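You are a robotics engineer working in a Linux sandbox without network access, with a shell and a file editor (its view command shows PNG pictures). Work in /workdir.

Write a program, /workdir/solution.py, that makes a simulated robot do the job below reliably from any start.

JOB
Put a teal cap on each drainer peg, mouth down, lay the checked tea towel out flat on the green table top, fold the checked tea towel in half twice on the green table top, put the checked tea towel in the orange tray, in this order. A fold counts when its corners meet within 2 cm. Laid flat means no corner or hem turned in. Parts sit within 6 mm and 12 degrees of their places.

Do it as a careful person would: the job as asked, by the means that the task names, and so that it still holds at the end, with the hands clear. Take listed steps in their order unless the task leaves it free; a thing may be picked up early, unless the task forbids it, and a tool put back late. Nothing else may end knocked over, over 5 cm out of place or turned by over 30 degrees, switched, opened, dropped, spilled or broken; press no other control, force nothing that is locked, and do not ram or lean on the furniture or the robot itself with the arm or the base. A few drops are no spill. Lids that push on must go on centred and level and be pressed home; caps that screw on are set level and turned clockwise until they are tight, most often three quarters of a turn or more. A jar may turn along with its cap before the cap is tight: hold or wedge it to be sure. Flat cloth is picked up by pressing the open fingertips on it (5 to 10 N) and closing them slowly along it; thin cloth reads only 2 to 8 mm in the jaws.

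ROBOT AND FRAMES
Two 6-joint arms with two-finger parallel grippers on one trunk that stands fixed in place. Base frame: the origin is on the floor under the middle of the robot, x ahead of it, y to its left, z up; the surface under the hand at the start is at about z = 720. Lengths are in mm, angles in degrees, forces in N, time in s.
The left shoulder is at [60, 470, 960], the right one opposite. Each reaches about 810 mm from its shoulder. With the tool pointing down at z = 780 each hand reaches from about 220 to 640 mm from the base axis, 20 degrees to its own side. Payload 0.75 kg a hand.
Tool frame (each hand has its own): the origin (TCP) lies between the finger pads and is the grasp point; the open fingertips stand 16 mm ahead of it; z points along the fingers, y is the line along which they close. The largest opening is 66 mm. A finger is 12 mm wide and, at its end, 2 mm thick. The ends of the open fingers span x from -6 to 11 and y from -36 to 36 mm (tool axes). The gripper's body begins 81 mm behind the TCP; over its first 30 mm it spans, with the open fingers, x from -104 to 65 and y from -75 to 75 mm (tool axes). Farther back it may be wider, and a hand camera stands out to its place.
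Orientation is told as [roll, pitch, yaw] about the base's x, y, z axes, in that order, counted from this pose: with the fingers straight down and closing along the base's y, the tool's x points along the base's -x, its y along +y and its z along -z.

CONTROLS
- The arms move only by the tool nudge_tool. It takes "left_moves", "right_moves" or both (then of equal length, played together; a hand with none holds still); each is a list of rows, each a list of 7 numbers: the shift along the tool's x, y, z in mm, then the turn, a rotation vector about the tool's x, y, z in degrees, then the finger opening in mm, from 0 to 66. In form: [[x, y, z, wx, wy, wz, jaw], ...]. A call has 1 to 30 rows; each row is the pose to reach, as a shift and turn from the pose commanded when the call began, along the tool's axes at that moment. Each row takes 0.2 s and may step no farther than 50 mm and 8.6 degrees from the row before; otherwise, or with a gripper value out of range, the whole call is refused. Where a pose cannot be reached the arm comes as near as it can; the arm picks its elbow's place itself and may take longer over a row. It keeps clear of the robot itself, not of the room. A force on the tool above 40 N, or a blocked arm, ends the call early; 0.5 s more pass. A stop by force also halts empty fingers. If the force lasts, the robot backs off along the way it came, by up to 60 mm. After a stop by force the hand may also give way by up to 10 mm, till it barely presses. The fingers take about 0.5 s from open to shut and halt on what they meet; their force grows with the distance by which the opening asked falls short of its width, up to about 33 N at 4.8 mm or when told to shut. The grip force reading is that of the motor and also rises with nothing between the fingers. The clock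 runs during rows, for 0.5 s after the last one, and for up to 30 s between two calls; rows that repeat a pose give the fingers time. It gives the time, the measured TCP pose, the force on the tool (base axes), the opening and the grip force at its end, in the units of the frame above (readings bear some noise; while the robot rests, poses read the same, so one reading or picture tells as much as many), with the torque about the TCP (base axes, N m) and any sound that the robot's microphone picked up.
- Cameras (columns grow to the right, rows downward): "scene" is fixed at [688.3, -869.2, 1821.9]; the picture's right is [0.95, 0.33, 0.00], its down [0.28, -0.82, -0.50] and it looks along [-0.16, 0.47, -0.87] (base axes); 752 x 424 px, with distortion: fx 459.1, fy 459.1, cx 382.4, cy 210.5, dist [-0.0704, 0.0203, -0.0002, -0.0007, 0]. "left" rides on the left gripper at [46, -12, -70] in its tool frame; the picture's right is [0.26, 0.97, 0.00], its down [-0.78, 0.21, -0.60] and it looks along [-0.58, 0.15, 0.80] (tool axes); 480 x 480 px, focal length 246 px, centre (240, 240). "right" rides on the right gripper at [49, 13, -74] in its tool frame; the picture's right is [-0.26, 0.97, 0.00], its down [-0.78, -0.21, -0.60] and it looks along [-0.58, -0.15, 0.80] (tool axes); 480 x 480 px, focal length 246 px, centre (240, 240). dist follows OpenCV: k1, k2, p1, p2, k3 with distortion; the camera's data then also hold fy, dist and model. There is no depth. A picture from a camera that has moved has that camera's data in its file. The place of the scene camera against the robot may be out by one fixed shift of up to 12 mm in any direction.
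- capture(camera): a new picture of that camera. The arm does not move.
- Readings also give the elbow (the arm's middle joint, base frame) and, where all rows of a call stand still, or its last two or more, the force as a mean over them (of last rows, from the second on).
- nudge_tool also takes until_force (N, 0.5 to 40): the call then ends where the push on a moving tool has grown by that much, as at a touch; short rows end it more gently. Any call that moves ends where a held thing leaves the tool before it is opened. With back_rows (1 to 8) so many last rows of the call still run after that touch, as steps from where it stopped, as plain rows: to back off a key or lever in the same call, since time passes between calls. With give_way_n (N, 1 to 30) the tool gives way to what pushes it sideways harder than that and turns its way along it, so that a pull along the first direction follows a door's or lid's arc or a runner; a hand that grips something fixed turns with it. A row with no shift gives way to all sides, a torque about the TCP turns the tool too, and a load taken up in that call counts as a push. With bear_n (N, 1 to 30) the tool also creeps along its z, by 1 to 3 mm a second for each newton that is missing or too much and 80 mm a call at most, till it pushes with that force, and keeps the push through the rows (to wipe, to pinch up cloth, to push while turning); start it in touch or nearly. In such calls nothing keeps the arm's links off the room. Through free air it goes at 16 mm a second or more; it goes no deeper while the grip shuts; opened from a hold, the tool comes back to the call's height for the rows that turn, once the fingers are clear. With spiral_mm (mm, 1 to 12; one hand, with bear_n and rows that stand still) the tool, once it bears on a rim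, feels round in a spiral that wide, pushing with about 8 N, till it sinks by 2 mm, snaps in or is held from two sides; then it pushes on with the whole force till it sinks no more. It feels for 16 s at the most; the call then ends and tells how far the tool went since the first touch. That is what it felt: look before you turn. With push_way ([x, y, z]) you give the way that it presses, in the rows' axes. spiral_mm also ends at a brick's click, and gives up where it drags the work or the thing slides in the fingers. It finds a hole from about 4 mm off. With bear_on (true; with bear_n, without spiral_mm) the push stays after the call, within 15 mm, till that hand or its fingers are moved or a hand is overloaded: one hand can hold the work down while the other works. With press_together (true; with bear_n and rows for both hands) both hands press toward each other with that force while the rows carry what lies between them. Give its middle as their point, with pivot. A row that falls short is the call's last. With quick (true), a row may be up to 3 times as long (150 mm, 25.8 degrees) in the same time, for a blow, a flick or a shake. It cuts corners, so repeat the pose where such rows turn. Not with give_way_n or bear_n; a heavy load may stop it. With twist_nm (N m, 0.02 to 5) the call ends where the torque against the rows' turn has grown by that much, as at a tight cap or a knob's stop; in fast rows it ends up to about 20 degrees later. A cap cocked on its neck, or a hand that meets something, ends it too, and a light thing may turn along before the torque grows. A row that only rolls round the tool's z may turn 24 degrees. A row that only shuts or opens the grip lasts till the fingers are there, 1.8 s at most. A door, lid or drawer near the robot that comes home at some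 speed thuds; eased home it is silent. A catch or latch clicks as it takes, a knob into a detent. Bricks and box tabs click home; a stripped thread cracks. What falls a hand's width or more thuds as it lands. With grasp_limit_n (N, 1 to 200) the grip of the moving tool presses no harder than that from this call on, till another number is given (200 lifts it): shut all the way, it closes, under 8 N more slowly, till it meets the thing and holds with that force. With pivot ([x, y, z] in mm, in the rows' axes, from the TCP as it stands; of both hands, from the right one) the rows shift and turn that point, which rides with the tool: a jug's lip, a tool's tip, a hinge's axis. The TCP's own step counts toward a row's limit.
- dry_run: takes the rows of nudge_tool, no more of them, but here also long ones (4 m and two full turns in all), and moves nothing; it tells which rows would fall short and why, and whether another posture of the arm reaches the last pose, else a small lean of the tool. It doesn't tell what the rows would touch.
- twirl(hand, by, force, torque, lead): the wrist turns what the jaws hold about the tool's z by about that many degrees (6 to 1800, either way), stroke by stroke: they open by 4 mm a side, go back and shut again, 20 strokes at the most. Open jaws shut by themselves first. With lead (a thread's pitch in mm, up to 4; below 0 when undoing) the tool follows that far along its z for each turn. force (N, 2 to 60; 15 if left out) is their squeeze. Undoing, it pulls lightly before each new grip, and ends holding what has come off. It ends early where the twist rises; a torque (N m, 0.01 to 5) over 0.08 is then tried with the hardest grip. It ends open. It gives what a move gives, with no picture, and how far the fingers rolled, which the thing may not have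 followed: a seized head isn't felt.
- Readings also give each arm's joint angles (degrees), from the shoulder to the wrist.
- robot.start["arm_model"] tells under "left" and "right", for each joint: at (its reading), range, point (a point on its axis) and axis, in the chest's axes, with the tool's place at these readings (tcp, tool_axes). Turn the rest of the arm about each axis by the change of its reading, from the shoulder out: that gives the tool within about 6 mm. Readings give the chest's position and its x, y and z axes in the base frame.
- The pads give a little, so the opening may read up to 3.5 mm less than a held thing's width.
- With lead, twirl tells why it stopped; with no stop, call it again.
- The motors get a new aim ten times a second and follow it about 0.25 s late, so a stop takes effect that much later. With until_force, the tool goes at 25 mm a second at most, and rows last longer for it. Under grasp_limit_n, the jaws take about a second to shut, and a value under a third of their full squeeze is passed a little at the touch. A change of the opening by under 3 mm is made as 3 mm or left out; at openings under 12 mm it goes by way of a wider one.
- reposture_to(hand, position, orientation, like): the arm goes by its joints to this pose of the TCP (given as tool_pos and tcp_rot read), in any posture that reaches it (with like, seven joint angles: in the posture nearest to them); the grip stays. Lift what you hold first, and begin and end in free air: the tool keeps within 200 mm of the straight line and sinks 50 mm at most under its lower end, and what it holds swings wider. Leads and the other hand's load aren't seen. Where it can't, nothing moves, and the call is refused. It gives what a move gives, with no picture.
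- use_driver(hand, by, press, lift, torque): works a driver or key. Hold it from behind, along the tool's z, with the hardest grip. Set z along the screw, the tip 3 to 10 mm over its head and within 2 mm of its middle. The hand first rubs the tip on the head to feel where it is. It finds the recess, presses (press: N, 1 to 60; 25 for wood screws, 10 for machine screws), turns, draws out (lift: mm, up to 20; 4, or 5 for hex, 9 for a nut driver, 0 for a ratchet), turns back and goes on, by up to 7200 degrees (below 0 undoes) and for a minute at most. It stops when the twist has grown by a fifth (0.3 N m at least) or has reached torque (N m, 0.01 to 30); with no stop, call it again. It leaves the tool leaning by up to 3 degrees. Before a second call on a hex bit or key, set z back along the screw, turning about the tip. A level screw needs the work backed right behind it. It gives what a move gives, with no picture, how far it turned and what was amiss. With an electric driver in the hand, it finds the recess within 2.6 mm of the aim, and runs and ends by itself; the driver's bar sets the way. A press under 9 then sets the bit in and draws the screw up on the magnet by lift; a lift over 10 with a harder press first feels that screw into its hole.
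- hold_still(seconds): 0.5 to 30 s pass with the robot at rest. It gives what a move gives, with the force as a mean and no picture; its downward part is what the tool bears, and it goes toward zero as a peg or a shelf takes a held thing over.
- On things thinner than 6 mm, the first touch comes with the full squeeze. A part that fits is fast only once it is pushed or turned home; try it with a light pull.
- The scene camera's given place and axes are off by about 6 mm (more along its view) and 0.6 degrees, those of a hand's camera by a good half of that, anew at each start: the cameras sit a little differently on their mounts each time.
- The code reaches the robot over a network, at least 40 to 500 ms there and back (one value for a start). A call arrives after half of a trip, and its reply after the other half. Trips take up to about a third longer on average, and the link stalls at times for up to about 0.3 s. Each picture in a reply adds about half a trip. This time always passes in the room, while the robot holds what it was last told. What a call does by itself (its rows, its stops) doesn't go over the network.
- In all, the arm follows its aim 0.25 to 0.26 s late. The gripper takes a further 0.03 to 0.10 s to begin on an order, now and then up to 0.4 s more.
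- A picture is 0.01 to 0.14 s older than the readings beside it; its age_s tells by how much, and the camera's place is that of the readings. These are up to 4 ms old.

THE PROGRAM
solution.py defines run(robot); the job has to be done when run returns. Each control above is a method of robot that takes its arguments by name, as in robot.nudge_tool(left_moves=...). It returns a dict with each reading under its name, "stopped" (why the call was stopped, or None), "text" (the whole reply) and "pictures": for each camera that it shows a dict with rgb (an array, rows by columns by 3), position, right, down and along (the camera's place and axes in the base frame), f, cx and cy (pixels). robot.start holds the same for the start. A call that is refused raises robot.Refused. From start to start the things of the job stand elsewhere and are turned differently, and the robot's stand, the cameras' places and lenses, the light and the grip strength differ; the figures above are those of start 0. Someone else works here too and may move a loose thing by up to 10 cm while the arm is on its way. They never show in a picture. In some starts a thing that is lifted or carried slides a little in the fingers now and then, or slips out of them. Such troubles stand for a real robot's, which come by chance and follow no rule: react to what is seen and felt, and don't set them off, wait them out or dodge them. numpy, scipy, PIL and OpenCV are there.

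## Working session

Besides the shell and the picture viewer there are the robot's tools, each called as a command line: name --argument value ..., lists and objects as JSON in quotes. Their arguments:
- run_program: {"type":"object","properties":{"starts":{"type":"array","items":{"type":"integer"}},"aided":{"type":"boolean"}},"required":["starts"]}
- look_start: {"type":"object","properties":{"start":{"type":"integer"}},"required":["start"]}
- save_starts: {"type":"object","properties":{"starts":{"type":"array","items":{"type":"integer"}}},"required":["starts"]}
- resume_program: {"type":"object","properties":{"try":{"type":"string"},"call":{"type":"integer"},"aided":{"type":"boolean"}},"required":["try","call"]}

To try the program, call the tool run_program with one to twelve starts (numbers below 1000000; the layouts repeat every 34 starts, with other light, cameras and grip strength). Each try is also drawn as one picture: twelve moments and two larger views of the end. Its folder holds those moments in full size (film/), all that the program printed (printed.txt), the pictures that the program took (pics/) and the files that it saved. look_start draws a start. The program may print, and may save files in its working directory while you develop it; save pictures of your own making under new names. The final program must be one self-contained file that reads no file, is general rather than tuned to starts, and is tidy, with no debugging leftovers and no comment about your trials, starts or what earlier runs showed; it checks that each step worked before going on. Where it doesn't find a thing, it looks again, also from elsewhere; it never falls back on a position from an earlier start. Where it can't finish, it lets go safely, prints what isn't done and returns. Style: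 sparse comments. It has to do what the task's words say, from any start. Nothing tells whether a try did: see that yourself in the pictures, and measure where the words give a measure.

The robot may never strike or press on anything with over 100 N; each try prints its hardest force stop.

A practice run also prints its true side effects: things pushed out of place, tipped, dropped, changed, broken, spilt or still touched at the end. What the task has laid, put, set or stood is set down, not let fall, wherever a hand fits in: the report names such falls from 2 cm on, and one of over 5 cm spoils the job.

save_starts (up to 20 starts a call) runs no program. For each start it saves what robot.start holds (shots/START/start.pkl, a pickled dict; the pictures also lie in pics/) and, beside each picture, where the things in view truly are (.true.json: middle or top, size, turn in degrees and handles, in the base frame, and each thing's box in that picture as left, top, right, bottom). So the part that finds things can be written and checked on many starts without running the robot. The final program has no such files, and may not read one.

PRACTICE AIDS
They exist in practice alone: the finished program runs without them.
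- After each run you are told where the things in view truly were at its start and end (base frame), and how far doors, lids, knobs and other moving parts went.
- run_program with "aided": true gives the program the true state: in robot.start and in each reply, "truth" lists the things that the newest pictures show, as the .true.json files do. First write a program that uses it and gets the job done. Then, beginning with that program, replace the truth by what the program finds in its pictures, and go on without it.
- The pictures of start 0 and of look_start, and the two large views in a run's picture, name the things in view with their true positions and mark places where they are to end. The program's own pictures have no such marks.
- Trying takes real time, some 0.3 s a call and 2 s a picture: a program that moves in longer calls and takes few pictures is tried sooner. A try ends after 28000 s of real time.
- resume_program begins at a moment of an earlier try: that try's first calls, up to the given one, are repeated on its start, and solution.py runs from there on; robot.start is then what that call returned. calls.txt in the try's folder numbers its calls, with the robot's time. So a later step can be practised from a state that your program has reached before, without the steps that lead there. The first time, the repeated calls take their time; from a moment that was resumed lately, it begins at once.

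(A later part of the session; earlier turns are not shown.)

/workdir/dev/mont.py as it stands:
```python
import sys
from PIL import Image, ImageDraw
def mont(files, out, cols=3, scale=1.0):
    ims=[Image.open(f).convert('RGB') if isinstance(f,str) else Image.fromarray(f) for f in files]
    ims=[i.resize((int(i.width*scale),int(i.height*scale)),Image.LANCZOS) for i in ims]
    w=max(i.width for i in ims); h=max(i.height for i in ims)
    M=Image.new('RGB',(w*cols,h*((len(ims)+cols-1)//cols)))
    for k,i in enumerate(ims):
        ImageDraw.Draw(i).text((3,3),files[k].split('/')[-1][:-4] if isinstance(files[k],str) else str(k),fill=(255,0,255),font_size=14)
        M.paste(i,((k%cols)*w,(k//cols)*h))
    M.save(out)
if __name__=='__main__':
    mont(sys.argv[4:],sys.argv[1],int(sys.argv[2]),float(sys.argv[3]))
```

```bash
cd /workdir && cat dev/core.py
```

```text
"""Caps onto the drainer pegs, then the tea towel: laid flat, folded twice, put in the tray."""
import itertools

import cv2
import numpy as np
from scipy.ndimage import map_coordinates
from scipy.optimize import least_squares
from scipy.spatial.transform import Rotation

SIDES = ('left', 'right')
UP = np.array([0., 0., 1.])
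TABLE_Z = 720.
TABLE_SIZE = (580., 1180.)
BOARD_Z = 728.
BOARD_SIZE = (170., 300.)
TIP = np.array([3.7, 0., 16.])
DEADBAND = np.array([.27, .35, .42, .15, .1, .25])
STIFFNESS = np.array([60., 265., 227., 15., 37., 15.])


class Trouble(Exception):
    pass


# ---------------------------------------------------------------- geometry

def norm(v):
    return np.linalg.norm(v, axis=-1)


def unit(v):
    v = np.asarray(v, float)
    return v / np.maximum(norm(v), 1e-9)[..., None]


def heading(deg):
    return np.array([np.cos(np.radians(deg)), np.sin(np.radians(deg))])


def bearing(v):
    return np.degrees(np.arctan2(v[1], v[0]))


def wrap(deg, period=360):
    return (deg + period / 2) % period - period / 2


def across(v):
    return np.stack([-v[..., 1], v[..., 0]], -1)


def at_height(xy, z):
    xy = np.asarray(xy, float)[..., :2]
    return np.concatenate([xy, np.broadcast_to(z, xy.shape[:-1])[..., None]], -1)


def turn(rotvec):
    return cv2.Rodrigues(np.radians(np.asarray(rotvec, float)))[0]


def rotvec(R):
    return Rotation.from_matrix(R).as_rotvec(degrees=True)


def frame(p=(0, 0, 0), R=np.eye(3)):
    T = np.eye(4)
    T[:3, :3], T[:3, 3] = R, p
    return T


def nudged(x):
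    return frame(x[:3], turn(x[3:6]))


def apply(T, points):
    return np.asarray(points, float) @ T[:3, :3].T + T[:3, 3]


def shifted(T, by):
    return frame(T[:3, 3] + by, T[:3, :3])


def pose(p, yaw=0., lean=0., roll=0.):
    """Fingertip pose: the camera faces along yaw, and the fingers lean that way from the vertical."""
    return frame(p, turn([0, 0, yaw]) @ turn([0, -lean, 0]) @ turn([roll, 0, 0]) @ np.diag([-1., 1., -1.]))


def blend(A, B, t):
    R = turn(t * rotvec(B[:3, :3] @ A[:3, :3].T)) @ A[:3, :3]
    return frame(A[:3, 3] + t * (B[:3, 3] - A[:3, 3]), R)


def rectangle(place, size):
    u = heading(place[2])
    signs = np.array([[-1, -1], [1, -1], [1, 1], [-1, 1]])
    return place[:2] + (signs * size / 2) @ np.array([u, across(u)])


def depth_inside(points, corners):
    """How far points lie within a convex, counter-clockwise polygon (below 0: outside)."""
    inward = across(unit(np.roll(corners, -1, 0) - corners))
    return ((np.asarray(points)[..., None, :2] - corners) * inward).sum(-1).min(-1)


def sample(image, uv, outside=0.):
    return map_coordinates(image, [uv[..., 1], uv[..., 0]], order=1, cval=outside)


def disc(radius):
    return cv2.getStructuringElement(cv2.MORPH_ELLIPSE, (2 * radius + 1,) * 2)


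def morph(mask, op, radius):
    return cv2.morphologyEx(mask.astype(np.uint8), op, disc(radius)) > 0


def blobs(mask, least):
    count, labels, stats, _ = cv2.connectedComponentsWithStats(mask.astype(np.uint8), connectivity=4)
    order = sorted(range(1, count), key=lambda i: -stats[i, 4])
    return [labels == i for i in order if stats[i, 4] >= least]


def pixels(mask):
    return np.argwhere(mask)[:, ::-1].astype(float)


# ---------------------------------------------------------------- arms

class Arm:
    """Joint model of one arm, with the offsets that lie between its readings and the truth."""
    JOINTS = [0, 1, 3, 4, 5, 6]

    def __init__(self, side, start):
        model = start['arm_model'][side]
        chest = np.array(start['chest position'])
        self.side = side
        self.rest = np.array(model['at'])[self.JOINTS]
        self.limits = np.array(model['range'])[self.JOINTS]
        self.axes = unit(np.array(model['axis'])[self.JOINTS])
        self.points = np.array(model['point'])[self.JOINTS] + chest
        self.tool = frame(model['tcp'] + chest, Rotation.from_matrix(np.array(model['tool_axes']).T).as_matrix())
        self.shoulder = self.points[1]
        self.error = np.zeros(15)
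        self.mount_error = np.zeros(6)
        self.mount = None
        self.jaw = 66.
        self.q = self.rest
        self.read(start)
        self.aim = self.q.copy()
        self.goal = self.tip()

    def chain(self, q):
        T, axes, points = np.eye(4), [], []
        for axis, point, angle in zip(self.axes, self.points, q - self.rest):
            axes.append(T[:3, :3] @ axis)
            points.append(apply(T, point))
            R = turn(axis * angle)
            T = T @ frame(point - R @ point, R)
        return T @ self.tool, np.array(axes), np.array(points)

    def true_tool(self, q, error=None):
        error = self.error if error is None else error
        offsets = error[:6].copy()
        if error[12:].any():
            T, _, points = self.chain(q)
            outward = unit((points[4] - self.shoulder)[:2])
            offsets[[1, 2, 4]] += error[12:] * ((T[:2, 3] - points[[1, 2, 4], :2]) @ outward) / 300
        R = turn(error[9:12])
        return frame(self.shoulder - R @ self.shoulder + error[6:9], R) @ self.chain(q + offsets)[0]

    def tip(self, q=None):
        return self.true_tool(self.q if q is None else q) @ frame(TIP)

    def solve(self, goal, q, as_read=False):
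        """Joint readings, found from q on, that bring the fingertips to the goal; None if there are none."""
        for _ in range(40):
            tool, axes, points = self.chain(q if as_read else q + self.error[:6])
            T = tool if as_read else self.tip(q)
            miss = np.r_[goal[:3, 3] - T[:3, 3], 200 * np.radians(rotvec(goal[:3, :3] @ T[:3, :3].T))]
            if norm(miss) < .05:
                inside = (q > self.limits[:, 0] + 2) & (q < self.limits[:, 1] - 2)
                return q if as_read or (inside.all() and q[2] > 10) else None
            J = np.r_[np.cross(axes, T[:3, 3] - points).T, 200 * axes.T]
            step = np.degrees(np.linalg.solve(J.T @ J + 4 * np.eye(6), J.T @ miss))
            q = q + step * min(1, 20 / np.abs(step).max())
        return None

    def read(self, reply):
        name = self.side + '_'
        angles = np.array(reply[name + 'joint angles'])[self.JOINTS]
        T = self.chain(angles)[0]
        T[:3, 3] = reply[name + 'tool_pos']
        fine = self.solve(T, angles, as_read=True)
        self.q = angles if fine is None or np.abs(fine - angles).max() > .3 else fine
        self.width = reply[name + 'width']
        self.force = np.array(reply.get(name + 'mean force', reply[name + 'ft_force']))

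    def joint_path(self, poses):
        q, path = self.q, []
        for T in poses:
            q = self.solve(T, q)
            if q is None:
                raise Trouble('the %s hand cannot reach %s' % (self.side, T[:3, 3].round()))
            path.append(q)

    def aims(self, path):
        """Commands that lead each joint by what its friction holds it back."""
        lead, last, aims = np.clip(self.aim - self.q, -DEADBAND, DEADBAND), self.q, []
        for q in path:
            moving = np.abs(q - last) > .04
            lead = np.where(moving, np.sign(q - last) * DEADBAND, lead)
            last = np.where(moving, q, last)
            aims.append(q + lead)
        return aims

    def strain(self, q, force):
        """By how much the commands must lead the joints for the fingertips to push with that force."""
        tool, axes, points = self.chain(q)
        return np.degrees(np.cross(axes, apply(tool, TIP) - points) @ force / 1000 / STIFFNESS)

    def rows(self, aims, jaws):
        back = np.linalg.inv(self.chain(self.aim)[0])
        steps = [back @ self.chain(q)[0] for q in aims]
        return [[*map(float, T[:3, 3]), *map(float, rotvec(T[:3, :3])), float(jaw)] for T, jaw in zip(steps, jaws)]


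class Hands:
    """Moves one or both hands; poses are those of the point between the fingertips."""

    def __init__(self, robot):
        self.robot = robot
        self.arms = {side: Arm(side, robot.start) for side in SIDES}

    def __getitem__(self, side):
        return self.arms[side]

    def send(self, aims, jaws=None, free=True, **options):
        jaws = {s: (jaws or {}).get(s, [self[s].jaw] * len(aims[s])) for s in aims}
        reply = self.robot.nudge_tool(**{s + '_moves': self[s].rows(aims[s], jaws[s]) for s in aims}, **options)
        for side, arm in self.arms.items():
            arm.read(reply)
            if side in aims:
                arm.jaw = jaws[side][-1]
                arm.aim = arm.q.copy() if reply['stopped'] else aims[side][-1]
                if free:
                    arm.aim = arm.q + np.clip(arm.aim - arm.q, -2 * DEADBAND, 2 * DEADBAND)
        return reply

    def follow(self, paths, step=30., jaws=None, settle=0.):
        """Runs the hands together through their lists of poses, easing in and out."""
        keys = {s: [self[s].tip()] + list(path) for s, path in paths.items()}
        legs = [max(max(norm(k[i + 1][:3, 3] - k[i][:3, 3]) / step,
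                        norm(rotvec(k[i + 1][:3, :3] @ k[i][:3, :3].T)) / 6, 1e-3) for k in keys.values())
                for i in range(len(next(iter(keys.values()))) - 1)]
        marks = np.r_[0, np.cumsum(legs)]
        speeds = np.ones(int(np.ceil(marks[-1])) + 1)
        speeds[[0, -1]] = .5
        places = np.interp(np.cumsum(speeds) / speeds.sum() * marks[-1], marks, np.arange(len(marks)))
        aims = {}
        for side, k in keys.items():
            poses = [blend(k[min(int(t), len(legs) - 1)], k[min(int(t) + 1, len(legs))], t - min(int(t), len(legs) - 1))
                     for t in places]
            aims[side] = self[side].aims(self[side].joint_path(poses))
        for i in range(0, len(places), 30):
            part = {s: a[i:i + 30] for s, a in aims.items()}
            reply = self.send(part, {s: [w] * len(part[s]) for s, w in (jaws or {}).items()})
            astray = max(norm(self[s].tip()[:3, 3] - self[s].tip(part[s][-1])[:3, 3]) for s in part)
            if reply['stopped'] or astray > 30:
                raise Trouble('a move was cut short: %s' % reply['stopped'])
        for side in keys:
            self[side].goal = keys[side][-1]
        if settle:
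            self.settle(list(keys), settle)

    def move(self, side, goal, step=30., jaw=None, settle=0.):
        self.follow({side: [goal]}, step, None if jaw is None else {side: jaw}, settle)

    def settle(self, sides, within):
        for _ in range(5):
            aims = {}
            for arm in map(self.arms.get, sides):
                if norm(arm.tip()[:3, 3] - arm.goal[:3, 3]) > within:
                    miss = arm.joint_path([arm.goal])[0] - arm.q
                    lead = np.sign(miss) * np.maximum(np.sign(miss) * (arm.aim - arm.q), .8 * DEADBAND)
                    aims[arm.side] = [np.where(np.abs(miss) > .05, arm.q + miss + lead, arm.aim)] * 2
            if not aims:
                return
            self.send(aims)

    def press(self, goals, force):
        """Lowers the fingertips onto the goals and leaves them pressing down there."""
        aims = {}
        for side, goal in goals.items():
            arm = self[side]
            way = [blend(arm.tip(), goal, t) for t in (.3, .6, .85, 1)]
            aims[side] = arm.aims(arm.joint_path(way))
            aims[side] += [aims[side][-1] + t * arm.strain(aims[side][-1], -force * UP) for t in (.4, .8, 1, 1)]
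            arm.goal = goal
        return self.send(aims, free=False)

    def set_jaws(self, widths, rows=1, free=True, **options):
        aims = {s: [self[s].aim] * (rows + 1) for s in widths}
        jaws = {s: [*np.linspace(self[s].jaw, w, rows + 1)[1:], w] for s, w in widths.items()}
        return self.send(aims, jaws, free, **options)


# ---------------------------------------------------------------- pictures

def finger_points(local, sign, width):
    return (np.array(local, float) + [0, width / 2, 0]) * [1, sign, 1]


def finger_outline(width):
    """Points on the edges of the fingers that the hand's camera sees against the room, and their directions."""
    edges = [([8.3, 3, 16], [17.1, 19, -25], np.linspace(.08, .6, 12)),
             ([-1, 0, 16], [8.3, 0, 16], np.linspace(.2, .8, 6)),
             ([-20.5, 5, -40], [-1, 0, 16], np.linspace(.1, .95, 16))]
    points, ways = [], []
    for sign, (a, b, shares) in itertools.product((-1, 1), edges):
        a, b = finger_points([a, b], sign, width)
        points += [a + t * (b - a) for t in shares]
        ways += [-sign * unit(b - a)] * len(shares)
    return np.array(points), np.array(ways)


FINGER_HULL = [[-2, -1, 17], [9.3, -1, 17], [9.3, 4, 17], [19, 20, -25], [24, 32, -48], [22, 45, -52],
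               [-29, 5, -60], [-29, 50, -60], [-25, 0, -75]]


class View:
    """One picture, with its camera's pose and its colours sorted."""

    def __init__(self, name, picture, arm=None):
        self.name, self.arm = name, arm
        self.rgb = picture['rgb']
        axes = np.c_[picture['right'], picture['down'], picture['along']]
        self.given = frame(picture['position'], Rotation.from_matrix(axes).as_matrix())
        self.T = self.given
        self.given_f = self.f = np.array([picture['f'], picture.get('fy', picture['f'])], float)
        self.centre = np.array([picture['cx'], picture['cy']]) - .5
        self.dist = np.array(picture.get('dist', np.zeros(5)), float)
        self.hidden = np.zeros(self.rgb.shape[:2], bool)
        if arm:
            self.q, self.width = arm.q.copy(), arm.width
        self.smooth = cv2.GaussianBlur(self.rgb.astype(np.float32), (0, 0), 1.)
        self.sort_colours()

    def sort_colours(self):
        r, g, b = np.moveaxis(np.log(self.smooth + 4), -1, 0)
        self.verdant, self.cool = 2 * g - r - b, b - r
        self.bright = self.smooth.max(2)
        felt = (self.verdant > .5) & (np.abs(self.cool - .15) < .4) & (self.bright > 30)
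        self.felt_bright = 80.
        if felt.sum() > 4000:
            self.cool = self.cool - np.median(self.cool[felt]) + .17
            self.felt_bright = np.median(self.bright[felt])
        self.green = (self.verdant > .4) & (np.abs(self.cool - .13) < .33) & (self.bright > 15)
        self.teal = (self.verdant > .55) & (self.cool > .5) & (self.bright > 25)
        self.orange = (self.cool < -1.) & (self.verdant < .5) & (self.bright > 40)
        self.wood = (self.cool < -.3) & (self.cool > -1.05) & (np.abs(self.verdant - .2) < .25) & (self.bright > 40)
        self.blue = (self.cool > .22) & (self.verdant < .25) & (self.bright > .6 * self.felt_bright)

    def project(self, points, T=None, f=None):
        T = self.T if T is None else T
        local = (np.asarray(points, float) - T[:3, 3]) @ T[:3, :3]
        flat = local[..., :2] / np.maximum(local[..., 2:], 1.)
        if self.dist.any():
            k1, k2, p1, p2, k3 = self.dist
            x, y = flat[..., 0], flat[..., 1]
            r2 = np.minimum(x * x + y * y, 2.)
            tangential = np.stack([2 * p1 * x * y + p2 * (r2 + 2 * x * x), p1 * (r2 + 2 * y * y) + 2 * p2 * x * y], -1)
            flat = flat * (1 + r2 * (k1 + r2 * (k2 + r2 * k3)))[..., None] + tangential
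        return flat * (self.f if f is None else f) + self.centre

    def rays(self, uv):
        flat = (np.asarray(uv, float) - self.centre) / self.f
        if self.dist.any():
            flat = cv2.undistortPoints(flat.reshape(-1, 1, 2), np.eye(3), self.dist).reshape(flat.shape)
        return at_height(flat, 1.) @ self.T[:3, :3].T

    def ground(self, uv, z=TABLE_Z):
        rays = self.rays(uv)
        return (self.T[:3, 3] + rays * ((z - self.T[2, 3]) / np.minimum(rays[..., 2:], -1e-3)))[..., :2]

    def sees(self, points):
        ahead = (np.asarray(points) - self.T[:3, 3]) @ self.T[:3, 2] > 10
        return ahead & (sample(self.hidden.astype(np.float32), self.project(points), 1.) < .01)

    def normals(self, points, ways, T=None):
        uv = self.project(points, T)
        return uv, across(unit(self.project(points + ways, T) - uv))

    def mask_fingers(self):
        T = self.arm.mount @ nudged(self.arm.mount_error)
        mask = np.zeros(self.hidden.shape, np.uint8)
        for sign in (-1, 1):
            uv = self.project(finger_points(FINGER_HULL, sign, self.width), T)
            cv2.fillConvexPoly(mask, cv2.convexHull(np.clip(uv, -9000, 9000).astype(np.int32)), 1)
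        mask[int(.86 * len(mask)):] = 1
        self.hidden = morph(mask, cv2.MORPH_DILATE, 2)


def steepest(image, uv, normals, reach):
    """Where the image rises most along each normal, and by how much."""
    steps = np.arange(-reach - .75, reach + .76, .25)
    values = sample(image, uv[:, None] + steps[:, None] * normals[:, None], np.nan)
    rise = np.nan_to_num(values[:, 6:] - values[:, :-6], nan=-1e3)
    best = rise.argmax(1)
    inner = (best > 0) & (best < rise.shape[1] - 1) & np.isfinite(values).all(1)
    return uv + steps[best + 3][:, None] * normals, np.where(inner, rise.max(1), 0.)


# ---------------------------------------------------------------- calibration

class Rig:
    """Finds the table, the draining board and the true poses of arms and cameras from the edges they show."""
    ARM_SPREAD = [.7, .7, .7, 3, 2, 3, 4, 4, 4, .4, .4, .4, .3, .3, .3]
    MOUNT_SPREAD = [5, 5, 5, .35, .35, .35]
    SCENE_SPREAD = [10, 10, 14, .6, .6, .6, 1.]

    def __init__(self, robot, hands):
        self.robot, self.hands = robot, hands
        self.table, self.board = np.zeros(3), np.zeros(3)
        self.scene_error = np.zeros(7)
        self.views, self.finger_edges = [], {}

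    def look(self, name):
        picture = self.robot.capture(camera=name)['pictures'][name]
        arm = self.hands.arms.get(name)
        view = View(name, picture, arm)
        if arm:
            view.mount = np.linalg.inv(arm.chain(view.q)[0]) @ view.given
            if arm.mount is None:
                arm.mount = view.mount
        self.place(view)
        return view

    def place(self, view):
        view.T, view.f = self.camera(view, self.packed())
        if view.arm:
            view.mask_fingers()

    def packed(self):
        arms = [np.r_[self.hands[s].error, self.hands[s].mount_error] for s in SIDES]
        return np.r_[arms[0], arms[1], self.scene_error, self.table, self.board]

    def unpack(self, x):
        for side, part in zip(SIDES, (x[:21], x[21:42])):
            self.hands[side].error, self.hands[side].mount_error = part[:15], part[15:]
        self.scene_error, self.table, self.board = x[42:49], x[49:52], x[52:55]

    def camera(self, view, x):
        if not view.arm:
            return view.given @ nudged(x[42:48]), view.given_f * (1 + x[48] / 100)
        part = x[21 * SIDES.index(view.name):]
        return view.arm.true_tool(view.q, part[:15]) @ view.mount @ nudged(part[15:21]), view.given_f

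    @staticmethod
    def lines(x):
        """Ends of the table's and the board's edges; seen from above, the green lies on their left."""
        table = at_height(rectangle(x[49:52], TABLE_SIZE), TABLE_Z)
        board = at_height(rectangle(x[52:55], BOARD_SIZE)[::-1], BOARD_Z)
        return np.r_[table, board], np.r_[np.roll(table, -1, 0), np.roll(board, -1, 0)]

    def outline(self):
        return rectangle(self.table, TABLE_SIZE)

    def guess_table(self, view):
        felt = blobs(morph(view.green, cv2.MORPH_OPEN, 2), 400)
        if not felt:
            return False
        low, high = np.percentile(view.ground(pixels(np.any(felt, 0))), [.1, 99.9], axis=0)
        self.table = np.array([high[0] - TABLE_SIZE[0] / 2, (low[1] + high[1]) / 2, 0.])
        return abs(high[1] - low[1] - TABLE_SIZE[1]) < 90

    def guess_board(self, view):
        wood = pixels((view.wood | view.teal) & ~view.hidden)
        wood = wood[depth_inside(view.ground(wood), self.outline()) > 20].astype(int)
        mask = np.zeros(view.wood.shape, bool)
        mask[wood[:, 1], wood[:, 0]] = True
        for blob in blobs(morph(mask, cv2.MORPH_OPEN, 3), 800):
            centre, size, angle = cv2.minAreaRect(view.ground(pixels(blob), BOARD_Z).astype(np.float32))
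            if np.abs(np.sort(size) - BOARD_SIZE).max() < 45:
                self.board = np.r_[centre, wrap(angle + (0 if size[0] < size[1] else 90), 180)]
                return True
        return False

    def survey(self):
        hands = self.hands
        table = board = False
        for right in ([330, -400, 1020], [300, -560, 1000], [420, -250, 1020], [230, -330, 1050]):
            hands.follow({'left': [pose([330, 260, 980], 0, -15)], 'right': [pose(right, 0, -20)]}, 40)
            scene, above = self.look('scene'), self.look('right')
            table = table or self.guess_table(scene)
            board = table and (self.guess_board(scene) or self.guess_board(above))
            if board:
                break
        else:
            raise Trouble('the table and the draining board are not in sight')
        self.views = [scene, above, self.look('left')]
        t, b = at_height(self.table, TABLE_Z), at_height(self.board, TABLE_Z)
        for left, right in ((pose(t + [-150, 400, 150], 50), pose(b + [20, -20, 150], 60)),
                            (pose(t + [-20, 300, 120], -35, 25), pose(b + [-30, 0, 90], 0)),
                            (pose(t + [-160, 220, 140], -75, 5), pose(b + [30, 0, 150], -60)),
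                            (pose(t + [-110, 400, 170], -150, -10), pose(b + [50, 230, 130], 55, 25)),
                            (pose(t + [-140, 440, 110], -20, 0), pose(b + [130, 120, 180], 150, -10))):
            hands.follow({'left': [left], 'right': [right]}, 40)
            self.views += [self.look(side) for side in SIDES]
        return self.calibrate()

    def fit_fingers(self, side):
        views = [v for v in self.views if v.name == side]
        arm, view = self.hands[side], views[0]
        light = np.sqrt(np.mean([np.minimum(v.bright, 140) for v in views], 0))
        points, ways = finger_outline(view.width)
        _, normals = view.normals(points, ways, arm.mount)
        shifts = np.array(list(itertools.product(np.arange(-15, 15.1, 1.5), repeat=3)))
        uv = view.project(points - (shifts @ arm.mount[:3, :3].T)[:, None], arm.mount)
        score = np.clip(sample(light, uv + 2.5 * normals) - sample(light, uv - 2.5 * normals), -2, 2).mean(1)
        arm.mount_error = np.r_[shifts[score.argmax()], 0, 0, 0]
        uv, normals = view.normals(points, ways, arm.mount @ nudged(arm.mount_error))
        self.finger_edges[side] = view, points, steepest(light ** 2, uv, normals, 4)[0], normals

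    def match_roughly(self, view, gate):
        """Pairs the wooden rims of the green with the nearest edge of the model that faces the same way."""
        soft = cv2.GaussianBlur(view.green.astype(np.float32), (0, 0), 2)
        uv = pixels(view.green & ~morph(view.green, cv2.MORPH_ERODE, 1) & ~view.hidden)[::3]
        outward = -unit(np.stack([sample(cv2.Sobel(soft, -1, *d), uv) for d in ((1, 0), (0, 1))], -1))
        wood, green = view.wood.astype(np.float32), view.green.astype(np.float32)
        keep = np.max([sample(wood, uv + d * outward) for d in (2, 3, 5)], 0) > .5
        keep &= sample(green, uv - 5 * outward) > .5
        uv, outward = uv[keep], outward[keep]
        line, share, points, ways = self.edge_samples(view, 4)
        if not len(uv) or not len(line):
            return line[:0], share[:0], uv[:0], uv[:0]
        model, normals = view.normals(points, ways)
        gaps = norm(uv[:, None] - model) + 1e4 * (outward @ normals.T < .9)
        nearest, keep = gaps.argmin(1), gaps.min(1) < gate
        nearest = nearest[keep]
        return line[nearest], share[nearest], uv[keep], normals[nearest]

    def edge_samples(self, view, spacing):
        starts, ends = self.lines(self.packed())
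        counts = (norm(ends - starts) / spacing).astype(int)
        line = np.repeat(np.arange(8), counts)
        share = np.concatenate([np.linspace(.01, .99, n) for n in counts])
        points = starts[line] + share[:, None] * (ends - starts)[line]
        keep = (points - view.T[:3, 3]) @ view.T[:3, 2] > 30
        keep &= np.abs(view.project(points) - view.centre).max(1) < 1.3 * view.centre.max()
        return line[keep], share[keep], points[keep], unit(ends - starts)[line[keep]]

    def match_finely(self, view, reach):
        line, share, points, ways = self.edge_samples(view, 3)
        uv, normals = view.normals(points, ways)
        apart = np.diff(np.floor(np.cumsum(np.r_[0, norm(np.diff(uv, axis=0))]) / 6), prepend=-1) > 0
        found, rise = steepest(view.smooth[..., 0], uv, normals, reach)
        wood, green = view.wood.astype(np.float32), view.green.astype(np.float32)
        keep = apart & (rise > 4) & view.sees(points)
        keep &= np.max([sample(wood, found + d * normals) for d in (1.5, 2.5)], 0) > .5
        keep &= np.max([sample(green, found - d * normals) for d in (4, 8, 12)], 0) > .5
        return line[keep], share[keep], found[keep], normals[keep]

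    def edge_misses(self, view, match, x):
        line, share, uv, normals = match
        starts, ends = self.lines(x)
        points = starts[line] + share[:, None] * (ends - starts)[line]
        return ((view.project(points, *self.camera(view, x)) - uv) * normals).sum(1)

    def adjust(self, matches, tolerance, rounds=2):
        spread = np.r_[(self.ARM_SPREAD + self.MOUNT_SPREAD) * 2, self.SCENE_SPREAD, 1e4, 1e4, 1., 1e4, 1e4, 1e3]
        x = self.packed()

        def finger_misses(side, x):
            view, points, uv, normals = self.finger_edges[side]
            T = view.arm.mount @ nudged(x[21 * SIDES.index(side) + 15:])
            return 2 * ((view.project(points, T) - uv) * normals).sum(1)

        terms = [(lambda x, v=v, m=m: self.edge_misses(v, m, x), v.name, tolerance, .4 / max(tolerance, 1))
                 for v, m in zip(self.views, matches) if len(m[0])]
        terms += [(lambda x, s=s: finger_misses(s, x), s, 2., 1.) for s in self.finger_edges]
        columns = {'left': range(21), 'right': range(21, 42), 'scene': range(42, 49)}
        for _ in range(rounds):
            H, g = np.diag(spread ** -2.), x / spread ** 2
            for misses, name, scale, weight in terms:
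                r = misses(x)
                J = np.zeros((len(r), len(x)))
                for i in [*columns[name], *range(49, 55)]:
                    J[:, i] = (misses(x + .01 * np.eye(len(x))[i]) - r) / .01
                w = weight ** 2 / (1 + (r / scale) ** 2)
                H, g = H + J.T @ (w[:, None] * J), g + J.T @ (w * r)
            x = x - np.linalg.solve(H, g)
        self.unpack(x)
        for view in self.views:
            self.place(view)

    def calibrate(self):
        """Fits everything to the views gathered so far; gives the usual miss of their edges in pixels."""
        for side in SIDES:
            if side not in self.finger_edges and any(v.name == side for v in self.views):
                self.fit_fingers(side)
        for view in self.views:
            self.place(view)
        for gate in (55, 40, 25, 12):
            self.adjust([self.match_roughly(v, gate) for v in self.views], gate / 4)
        for reach in (5, 3):
            matches = [self.match_finely(v, reach) for v in self.views]
            self.adjust(matches, 1.)
        for arm in self.hands.arms.values():
            arm.goal = arm.tip()
        return [np.median(np.abs(self.edge_misses(v, m, self.packed()))) if len(m[0]) > 10 else np.inf
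                for v, m in zip(self.views, matches)]
```

```bash
cd /workdir && cat dev/dbg.py dev/lab2.py dev/e10.py
```

```text
# ---- development only
import os, pickle, time, sys, traceback
np.set_printoptions(precision=1, suppress=True, linewidth=200)
import re
START = int(re.search(r'start(\d+)', os.getcwd()).group(1)) if 'start' in os.getcwd() else -1
def log(*a):
    with open('log.txt', 'a') as f: print(*a, file=f)
def load_rec(p):
    f = open(p, 'rb'); R = []
    while True:
        try: R.append(pickle.load(f))
        except EOFError: return R
class Spy:
    def __init__(s, robot):
        s.r = robot; s.start = robot.start; s.Refused = robot.Refused; s.n = 0; s.t = 0; s.old = []
        if type(robot).__name__ == 'Fake':
            s.old = robot.old; s.start = s.old[0][2]
        elif 'arm_model' not in robot.start or robot.start.get('time_s', 0) > 0:
            base, n = open('/workdir/dev/resume.txt').read().split()[:2]
            s.old = load_rec('/workdir/runs/%s/rec.pkl' % base)[:int(n) + 1]; s.start = s.old[0][2]
        s.truth = s.start.get('truth')
        s.rec = open('rec.pkl', 'wb'); pickle.dump(('start', {}, s.start), s.rec)
    def __getattr__(s, name):
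        def call(**kw):
            s.n += 1
            if s.n < len(s.old):
                assert s.old[s.n][0] == name and s.old[s.n][1].get('camera') == kw.get('camera'), ('replay differs', s.n, name, s.old[s.n][0])
                q = s.old[s.n][2]
                if s.n == len(s.old) - 1: log('---- live from call', s.n + 1)
            else:
                q = getattr(s.r, name)(**kw)
            if name == 'capture' and q.get('truth'): s.truth = q['truth']
            s.t = q.get('time_s', s.t)
            if q.get('stopped') or 'short' in q['text'] or 'sound' in q['text']:
                log('   !!', s.n, name, [l[:150] for l in q['text'].split('\n') if not l.startswith(('left_', 'right_', 'chest', 'time_s')) and 'joints allow' not in l])
            pickle.dump((name, kw, q), s.rec); s.rec.flush()
            return q
        return call
    def towel(s):
        return next((t for t in s.truth or [] if 'towel' in t['name']), None)
def save(name, im):
    cv2.imwrite(name + '.jpg', np.ascontiguousarray(im[..., ::-1]), [cv2.IMWRITE_JPEG_QUALITY, 92])
def fmt(a): return np.round(np.array(a, float), 1).tolist()
class Lab:
    def __init__(s, robot):
        s.robot = Spy(robot); s.hands = Hands(s.robot); s.rig = Rig(s.robot, s.hands)
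        T = {t['name']: t for t in s.robot.truth}
        s.rig.survey()
        s.off = np.r_[s.rig.board[:2] - T['draining board']['centre'][:2], 0] + [1, 0, 0]
        s.k = 0
    def corners(s):
        return np.array(s.robot.towel()['own_corners']) + s.off
    def snap(s, cam, tag=''):
        v = s.rig.look(cam); s.k += 1
        im = np.clip(v.rgb * (100 / v.felt_bright), 0, 255).astype(np.uint8)
        save('p%02d_%s' % (s.k, tag), im); return v
    def state(s, side, tag=''):
        a = s.hands[side]; log('   ', tag, side, 'tip', fmt(a.tip()[:3, 3]), 'miss', fmt(a.tip()[:3, 3] - a.goal[:3, 3]), 'F', fmt(a.force), 'w', a.width)
def ortho(views, lo, hi, res=1., z=722.):
    xs, ys = np.arange(hi[0], lo[0], -res), np.arange(hi[1], lo[1], -res)
    P = at_height(np.stack(np.meshgrid(xs, ys, indexing='ij'), -1), z)
    out = np.zeros(P.shape, np.float32); best = np.zeros(P.shape[:2])
    for v in views:
        uv = v.project(P).astype(np.float32)
        d = P - v.T[:3, 3]
        q = v.sees(P) * v.f[0] / norm(d) * np.abs(unit(d)[..., 2]) ** 2
        im = cv2.remap(v.rgb, uv[..., 0], uv[..., 1], cv2.INTER_LINEAR) * (90 / v.felt_bright)
        out[q > best] = im[q > best]; best = np.maximum(q, best)
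    return np.clip(out, 0, 255).astype(np.uint8)
def mark(im, lo, hi, res, pts, col=(255, 0, 0)):
    for p in pts:
        cv2.circle(im, (int((hi[1] - p[1]) / res), int((hi[0] - p[0]) / res)), 3, col, 1)
    return im
def guarded(f):
    def run(robot):
        try: f(robot)
        except Exception: log(' | '.join(l.strip() for l in traceback.format_exc().split('\n') if l.strip() and '^^' not in l and '~~' not in l)[-500:])
    return run


def tilted(T, arm, reach=570, axis=None):
    """Leans the fingers away from the shoulder as far as the reach asks."""
    out = unit(at_height(T[:3, 3] - arm.shoulder, 0))
    about = np.cross(out, UP)
    if axis is not None:
        about = axis * np.sign(axis @ about)
    for tilt in range(0, 41, 1):
        R = turn(about * tilt) @ T[:3, :3]
        if norm(T[:3, 3] - 216 * R[:, 2] - arm.shoulder) < reach: break
    return frame(T[:3, 3], R)

def view_top(L, tag, c):
    H = L.hands
    H.follow({'left': [tilted(pose([c[0] - 60, max(c[1], -40) + 130, 900], 0, -10), H['left'])], 'right': [tilted(pose([c[0] - 60, min(c[1], 40) - 130, 900], 0, -10), H['right'])]}, 40, jaws={'left': 66, 'right': 66})
    vs = [L.rig.look(s) for s in ('scene', 'left', 'right')]
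    lo, hi = np.array(c[:2]) - [260, 260], np.array(c[:2]) + [260, 260]
    L.k += 1
    save('p%02d_%s' % (L.k, tag), mark(ortho(vs, lo, hi, 1.1), lo, hi, 1.1, L.corners()))

def status(L, tag):
    L.rig.look('scene'); c = L.corners(); t = L.robot.towel()
    log(L.robot.n, tag, np.round(c).astype(int).tolist(), t['lies_open'], t['top_z'])
    return c

def at(L, s, p, z, yaw, level=False):
    T = pose(at_height(p, z), yaw)
    return tilted(T, L.hands[s], axis=T[:3, 1] if level else None)

def slide(L, paths, force=4, w=30):
    H = L.hands
    H.follow({s: [at(L, s, p[0][:2], 790, p[0][2], 1), at(L, s, p[0][:2], 742, p[0][2], 1)] for s, p in paths.items()}, jaws={s: w for s in paths}, settle=2.5)
    H.press({s: at(L, s, p[0][:2], 722, p[0][2], 1) for s, p in paths.items()}, force)
    n = int(max(norm(np.diff(np.array(p)[:, :2], axis=0)).sum() for p in paths.values()) / 10) + 2
    aims = {}
    for s, p in paths.items():
        p = np.array(p, float); t = np.r_[np.linspace(0, len(p) - 1, n)[1:], len(p) - 1]
        pts = np.stack([np.interp(t, np.arange(len(p)), p[:, k]) for k in range(3)], 1)
        aims[s] = [q + H[s].strain(q, -force * UP) for q in H[s].aims(H[s].joint_path([at(L, s, x[:2], 722, x[2], 1) for x in pts]))]
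    for i in range(0, n, 30):
        H.send({s: a[i:i + 30] for s, a in aims.items()}, free=False)
    for s in paths: log('   slid', s, fmt(H[s].tip()[:3, 3] - at_height(paths[s][-1], 722)))
    H.follow({s: [shifted(H[s].tip(), 15 * UP), shifted(H[s].tip(), 70 * UP)] for s in paths}, 15)

def pinch(L, grips, w=50, force=7, z=721.5):
    H = L.hands
    T = {s: at(L, s, p, z, yaw, 1) for s, (p, yaw) in grips.items()}
    H.follow({s: [shifted(T[s], 90 * UP), shifted(T[s], 24 * UP)] for s in T}, jaws={s: w for s in T}, settle=1.5)
    for _ in range(3):
        H.press(T, force)
        if not H.set_jaws({s: 0 for s in T}, int(max(H[s].width for s in T) / 5) + 1, free=False)['stopped']: break
        for s in T: H[s].jaw = min(H[s].width, 66)
    for s in T: H[s].jaw = 0
    log('   shut', [H[s].width for s in T])

def let_go(L, G, way, w=50):
    H = L.hands
    aims = {s: H[s].aims(H[s].joint_path([shifted(G[s], t * w / 2 * at_height(way, 0)) for t in np.r_[np.linspace(0, 1, 9)[1:], 1]])) for s in G}
    H.send(aims, {s: [*np.linspace(0, w, 9)[1:], w] for s in G})
    H.follow({s: [shifted(G[s], w / 2 * at_height(way, 0) + 60 * UP)] for s in G}, 15)

def pat(L, spots, w=10, z=723, force=5):
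    H = L.hands
    T = {s: at(L, s, p, z, yaw, 1) for s, (p, yaw) in spots.items()}
    H.follow({s: [shifted(T[s], 50 * UP), shifted(T[s], 30 * UP)] for s in T}, jaws={s: w for s in T}, settle=2.5)
    H.press(T, force)
    H.follow({s: [shifted(T[s], 50 * UP)] for s in T}, 15)

def glide(L, paths, force=4, w=30):
    """paths: side -> list of poses on the cloth"""
    H = L.hands
    H.follow({s: [shifted(p[0], 70 * UP), shifted(p[0], 22 * UP)] for s, p in paths.items()}, jaws={s: w for s in paths}, settle=2.5)
    H.press({s: p[0] for s, p in paths.items()}, force)
    aims = {s: [q + H[s].strain(q, -force * UP) for q in H[s].aims(H[s].joint_path(p[1:] + p[-1:]))] for s, p in paths.items()}
    for i in range(0, len(next(iter(aims.values()))), 30):
        H.send({s: a[i:i + 30] for s, a in aims.items()}, free=False)
    for s in paths: log('   slid', s, fmt(H[s].tip()[:3, 3] - paths[s][-1][:3, 3]))
    H.follow({s: [shifted(H[s].tip(), 15 * UP), shifted(H[s].tip(), 70 * UP)] for s in paths}, 15)

def grab(L, T, w=50, force=7):
    H = L.hands
    H.follow({s: [shifted(T[s], 90 * UP), shifted(T[s], 26 * UP)] for s in T}, jaws={s: w for s in T}, settle=1.5)
    for _ in range(3):
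        H.press(T, force)
        if not H.set_jaws({s: 0 for s in T}, int(max(H[s].width for s in T) / 5) + 1, free=False)['stopped']: break
        for s in T: H[s].jaw = min(H[s].width, 66)
    for s in T: H[s].jaw = 0
    log('   shut', [H[s].width for s in T])

def place_of(C):
    u = unit(C[1, :2] - C[0, :2] + C[2, :2] - C[3, :2])
    return C[:, :2].mean(0), bearing(u)

def order(C):
    """indices near-right, far-right, far-left, near-left"""
    d = C[:, :2] - C[:, :2].mean(0)
    return [int(np.argmax(d @ k)) for k in ([-1, -1], [1, -1], [1, 1], [-1, 1])]

def far_place(C):
    u = heading(bearing(C[2, :2] - C[1, :2]) - 88)
    return (C[1, :2] + C[2, :2]) / 2 - 231 * u, bearing(u)

def release(L, G, way, w, through=0):
    H = L.hands; way = at_height(way, 0)
    ts = np.r_[np.linspace(0, w / 2, 9)[1:], w / 2 + np.arange(6, through + 1, 6)]; ts = np.r_[ts, ts[-1]]
    aims = {s: H[s].aims(H[s].joint_path([shifted(G[s], t * way) for t in ts])) for s in G}
    H.send(aims, {s: np.minimum(2 * ts, w) for s in G})
    H.follow({s: [shifted(G[s], ts[-1] * way + 60 * UP)] for s in G}, 15)

def lay_flat(L):
    H = L.hands
    x0 = L.rig.table[0] - 290; yb = L.rig.board[1] + 150
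    H.follow({'right': [pose([330, -400, 900], 0)]})
    for k in range(4):
        C = status(L, 'start%d' % k); c, ang = far_place(C)
        D = np.array([x0 + 215, yb + 290]) - c
        if D[1] > -25: break
        if D[0] < 0: D[0] = 0
        d = unit(D); u = heading(ang)
        p = c + d * min(206 / abs(d @ u), 133 / abs(d @ across(u)))
        best = None
        for s in SIDES:
            ok = norm(p + np.linspace(0, 1, 21)[:, None] * D - H[s].shoulder[:2]) < 640
            n = 21 if ok.all() else np.argmin(ok)
            if best is None or n > best[0]: best = n, s
        n, s = best; D = D * (n - 1) / 20; o = SIDES[s == 'left']
        log('   pull', s, fmt(p), fmt(D))
        H.follow({o: [pose([330, 400 if o == 'left' else -400, 900], 0)]})
        glide(L, {s: [tilted(pose(at_height(p + t * D, 722), -45 if s == 'left' else 45), H[s]) for t in np.linspace(0, 1, int(norm(D) / 10) + 2)]}, 4, 0)
    view_top(L, 'pulled', c)
    goal, gang = np.array([x0 + 200, yb + 260]), -90
    paths = {}
    for s, k in (('right', 1), ('left', -1)):
        paths[s] = []
        for t in np.linspace(0, 1, 31):
            a = ang + t * (gang - ang); u = heading(a)
            p = c + t * t * (goal - c) + (1 + .03 * t) * k * (95 * u - 110 * across(u))
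            paths[s].append(tilted(pose(at_height(p, 722), a + 40, 0, 15 * k), H[s]))
    glide(L, paths, 4, 0)
    C = status(L, 'turned'); view_top(L, 'turned', C.mean(0))
    return C

def next_var():
    p = '/workdir/dev/counter.txt'; n = int(open(p).read())
    if '/runs/' in os.getcwd(): open(p, 'w').write(str(n + 1))
    return n

def pitched(T, v, angle):
    return frame(T[:3, 3], turn(at_height(v, 0) * angle) @ T[:3, :3])

def script(L, poses, jaws):
    H = L.hands
    aims = {s: H[s].aims(H[s].joint_path(p + p[-1:])) for s, p in poses.items()}
    H.send(aims, {s: list(jaws) + [jaws[-1]] for s in poses})

@guarded
def run(robot):
    L = Lab(robot); H = L.hands
    C = lay_flat(L); var = next_var()
    NR, FR, FL, NL = order(C)
    v = unit(C[NL, :2] - C[NR, :2]); u = -across(v)
    a, w, b, tilt, drape = [(18, 50, 20, 0, 0), (18, 50, 20, 40, 0), (15, 42, 20, 40, 0), (18, 50, 20, 0, 1)][var]
    log('VARIANT', a, w, b, tilt, drape)
    idx = {'right': NR, 'left': NL}; sg = {'right': 1, 'left': -1}
    P = {s: C[idx[s], :2] + a * u + sg[s] * b * v for s in SIDES}
    Y = {s: bearing(u) + sg[s] * 90 for s in SIDES}
    P3 = lambda s, p, z, t=0: pitched(pose(at_height(p, z), Y[s]), v, t)
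    grab(L, {s: P3(s, P[s], 721.5) for s in SIDES}, w)
    P = {s: P[s] + 1 * sg[s] * v for s in SIDES}; half = norm(P['left'] - P['right']) / 2
    if drape:
        both = lambda dx, z: {s: [P3(s, P[s] + dx * u, z)] for s in SIDES}
        H.follow({s: [P3(s, P[s] + d * u, z) for d, z in [(0, 760), (-10, 1060), (0, 1060)]] for s in SIDES}, 25); status(L, 'hang')
        H.follow({s: [P3(s, P[s] + d * u, z) for d, z in [(30, 1020), (90, 1000), (190, 900)]] for s in SIDES}, 15)
        C = status(L, 'high')
        v = unit(C[FL, :2] - C[FR, :2]); u = -across(v); m = (C[FL, :2] + C[FR, :2]) / 2
        G = {s: m + 35 * u - sg[s] * half * v for s in SIDES}
        H.follow({s: [P3(s, G[s] + 25 * u, 765), P3(s, G[s], 733)] for s in SIDES}, 20, settle=2); status(L, 'down')
        release(L, {s: P3(s, G[s], 733) for s in SIDES}, -u, w)
    else:
        H.follow({s: [P3(s, P[s], 760), P3(s, P[s], 720 + 190)] for s in SIDES}, 20)
        C = status(L, 'high')
        v = unit(C[FL, :2] - C[FR, :2]); u = -across(v); m = (C[FL, :2] + C[FR, :2]) / 2
        G = {s: m - (a + w / 2 + 2) * u - sg[s] * half * v for s in SIDES}
        H.follow({s: [P3(s, G[s] - 25 * u, 765, tilt), P3(s, G[s], 733, tilt)] for s in SIDES}, 20, settle=2); status(L, 'down')
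        if tilt:
            ts = np.linspace(0, 1, 11)[1:]; js = np.minimum(ts * 60, 36)
            script(L, {s: [P3(s, G[s] + 50 * t * u, 733 + j / 2 * np.sin(np.radians(tilt)), tilt) for t, j in zip(ts, js)] for s in SIDES}, js)
            H.follow({s: [P3(s, G[s] + 70 * u, 800, tilt / 2)] for s in SIDES}, 15)
        else:
            release(L, {s: P3(s, G[s], 733) for s in SIDES}, u, w)
    C = status(L, 'fold1'); log('   gaps', fmt(C[NR] - C[FR]), fmt(C[NL] - C[FL]))
    L.k = 10; view_top(L, 'fold1', np.array([400, 0]))
```

resume_program --try "012_start12" --call 52 --aided true

```text
start 12: the program ran to its end; ended at 149 s after 17 calls; force stops 0; side effects: none; picture: runs/013_start12/film.png
truly, at the start (base frame, mm): teal bottle cap middle [335.0, -518.0, 734.0], turned -90.0 degrees; teal bottle cap middle [325.0, -459.0, 734.0], turned -40.0 degrees; teal bottle cap middle [335.0, -400.0, 734.0], turned 10.0 degrees; teal bottle cap middle [325.0, -341.0, 734.0], turned 60.0 degrees; teal bottle cap middle [335.0, -282.0, 734.0], turned 110.0 degrees; checked tea towel middle [426.0, 154.0, 718.0], its own corners [[233.0, 44.0, 637.0], [609.0, -48.0, 722.0], [684.0, 260.0, 721.0], [233.0, 351.0, 712.0]], 97% lying open; green table top top [548.0, -200.0, 720.0], turned -90.0 degrees; orange tray top [613.0, -400.0, 724.0], turned 0.0 degrees; draining board middle [378.0, -400.0, 724.0], turned 0.0 degrees; cap drainer middle [420.0, -400.0, 746.0], turned 0.0 degrees; orange tray middle [613.0, -400.0, 735.0], turned 0.0 degrees; folded yellow t-shirt middle [471.0, -688.0, 751.0], turned -89.0 degrees; folded yellow t-shirt middle [469.0, -685.0, 730.0], turned -91.0 degrees
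truly, at the end (base frame, mm): teal bottle cap middle [335.0, -518.0, 734.0], turned -90.0 degrees; teal bottle cap middle [325.0, -459.0, 734.0], turned -40.0 degrees; teal bottle cap middle [335.0, -400.0, 734.0], turned 10.0 degrees; teal bottle cap middle [325.0, -341.0, 734.0], turned 60.0 degrees; teal bottle cap middle [335.0, -282.0, 734.0], turned 110.0 degrees; checked tea towel middle [411.0, 1.0, 723.0], its own corners [[437.0, 232.0, 725.0], [447.0, -221.0, 732.0], [497.0, -225.0, 721.0], [489.0, 231.0, 721.0]], 52% lying open; green table top top [548.0, -200.0, 720.0], turned -90.0 degrees; orange tray top [613.0, -400.0, 724.0], turned 0.0 degrees; cap drainer middle [420.0, -400.0, 746.0], turned 0.0 degrees; draining board middle [378.0, -400.0, 724.0], turned 0.0 degrees; orange tray middle [613.0, -400.0, 735.0], turned 0.0 degrees
```

resume_program --try "012_start12" --call 52 --aided true

```text
start 12: the program ran to its end; ended at 124 s after 6 calls; force stops 0; side effects: tea towel is still touched; picture: runs/014_start12/film.png
truly, at the start (base frame, mm): teal bottle cap middle [335.0, -518.0, 734.0], turned -90.0 degrees; teal bottle cap middle [325.0, -459.0, 734.0], turned -40.0 degrees; teal bottle cap middle [335.0, -400.0, 734.0], turned 10.0 degrees; teal bottle cap middle [325.0, -341.0, 734.0], turned 60.0 degrees; teal bottle cap middle [335.0, -282.0, 734.0], turned 110.0 degrees; checked tea towel middle [426.0, 154.0, 718.0], its own corners [[233.0, 44.0, 637.0], [609.0, -48.0, 722.0], [684.0, 260.0, 721.0], [233.0, 351.0, 712.0]], 97% lying open; green table top top [548.0, -200.0, 720.0], turned -90.0 degrees; orange tray top [613.0, -400.0, 724.0], turned 0.0 degrees; draining board middle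 [378.0, -400.0, 724.0], turned 0.0 degrees; cap drainer middle [420.0, -400.0, 746.0], turned 0.0 degrees; orange tray middle [613.0, -400.0, 735.0], turned 0.0 degrees; folded yellow t-shirt middle [471.0, -688.0, 751.0], turned -89.0 degrees; folded yellow t-shirt middle [469.0, -685.0, 730.0], turned -91.0 degrees
truly, at the end (base frame, mm): teal bottle cap middle [335.0, -518.0, 734.0], turned -90.0 degrees; teal bottle cap middle [325.0, -459.0, 734.0], turned -40.0 degrees; teal bottle cap middle [335.0, -400.0, 734.0], turned 10.0 degrees; teal bottle cap middle [325.0, -341.0, 734.0], turned 60.0 degrees; teal bottle cap middle [335.0, -282.0, 734.0], turned 110.0 degrees; checked tea towel middle [379.0, 4.0, 793.0], its own corners [[318.0, 237.0, 904.0], [332.0, -214.0, 906.0], [495.0, -225.0, 721.0], [487.0, 234.0, 721.0]], 60% lying open; green table top top [548.0, -200.0, 720.0], turned -90.0 degrees; orange tray top [613.0, -400.0, 724.0], turned 0.0 degrees; draining board middle [378.0, -400.0, 724.0], turned 0.0 degrees; cap drainer middle [420.0, -400.0, 746.0], turned 0.0 degrees; orange tray middle [613.0, -400.0, 735.0], turned 0.0 degrees
```

```bash
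cd /workdir; cat show.sh; cat runs/013_start12/log.txt; cat dev/counter.txt; ls runs/013_start12 runs/014*
```

```text
#!/bin/bash
# show.sh RUN cols scale [glob]
cd /workdir; date; for d in runs/$1_start*; do echo == $d; cut -c1-560 $d/log.txt | sed 's/\.0\b//g; s/ F \[[^]]*\]//; s/, /,/g'; done; python3 dev/mont.py v/m.png $2 $3 runs/$1_start*/${4:-p0*}.jpg
21 start0 [[230, 41, 637], [606, -51, 722], [681, 257, 721], [230, 348, 712]] 0.97 726.0
   pull right [489.3, -0.5] [53.7, -112.8]
   slid right [-10.3, 11.8, -0.9]
30 start1 [[230, 15, 644], [616, -69, 722], [682, 241, 721], [231, 323, 715]] 0.97 726.0
   pull right [504.9, -23.1] [49.5, -89.2]
   slid right [-2.6, 1.5, 0.6]
37 start2 [[214, -84, 696], [661, -154, 722], [718, 157, 721], [263, 227, 721]] 1.0 724.0
   slid right [4.9, -3.4, 0.5]
   slid left [1.4, 3.1, 3.0]
48 turned [[299, 235, 721], [310, -219, 722], [625, -218, 721], [615, 238, 721]] 1.0 723.0
---- live from call 53
VARIANT 18 50 20 0 0
   shut [3.1, 2.6]
59 high [[313, 235, 903], [328, -216, 905], [493, -227, 721], [483, 232, 721]] 0.6 921.0
62 down [[438, 226, 728], [451, -221, 731], [494, -228, 721], [486, 228, 721]] 0.52 746.0
65 fold1 [[434, 229, 725], [444, -224, 732], [494, -228, 721], [486, 228, 721]] 0.52 741.0
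   gaps [-50.0, 4.0, 11.0] [-52.0, 1.0, 4.0]
2runs/013_start12:
calls.txt
film
film.png
log.txt
p01_pulled.jpg
p02_turned.jpg
p11_fold1.jpg
pics
printed.txt
rec.pkl
solution.py

runs/014_start12:
calls.txt
film
film.png
log.txt
p01_pulled.jpg
p02_turned.jpg
pics
printed.txt
rec.pkl
solution.py
```

```bash
cd /workdir && cat runs/014_start12/log.txt | tail -5
```

```text
---- live from call 53
VARIANT 18 50 20 40 0
   shut [2.7, 2.6]
58 high [[315, 234, 904], [329, -217, 906], [492, -228, 721], [484, 231, 721]] 0.6 921.0
lution.py", line 690, in run | try: f(robot) | File "solution.py", line 877, in run | H.follow({s: [P3(s, G[s] - 25 * u, 765, tilt), P3(s, G[s], 733, tilt)] for s in SIDES}, 20, settle=2); status(L, 'down') | File "solution.py", line 264, in follow | aims[side] = self[side].aims(self[side].joint_path(poses)) | File "solution.py", line 203, in joint_path | raise Trouble('the %s hand cannot reach %s' % (self.side, T[:3, 3].round())) | <run_path>.Trouble: the left hand cannot reach [440. 207. 733.]
```

View /workdir/runs/013_start12/p11_fold1.jpg

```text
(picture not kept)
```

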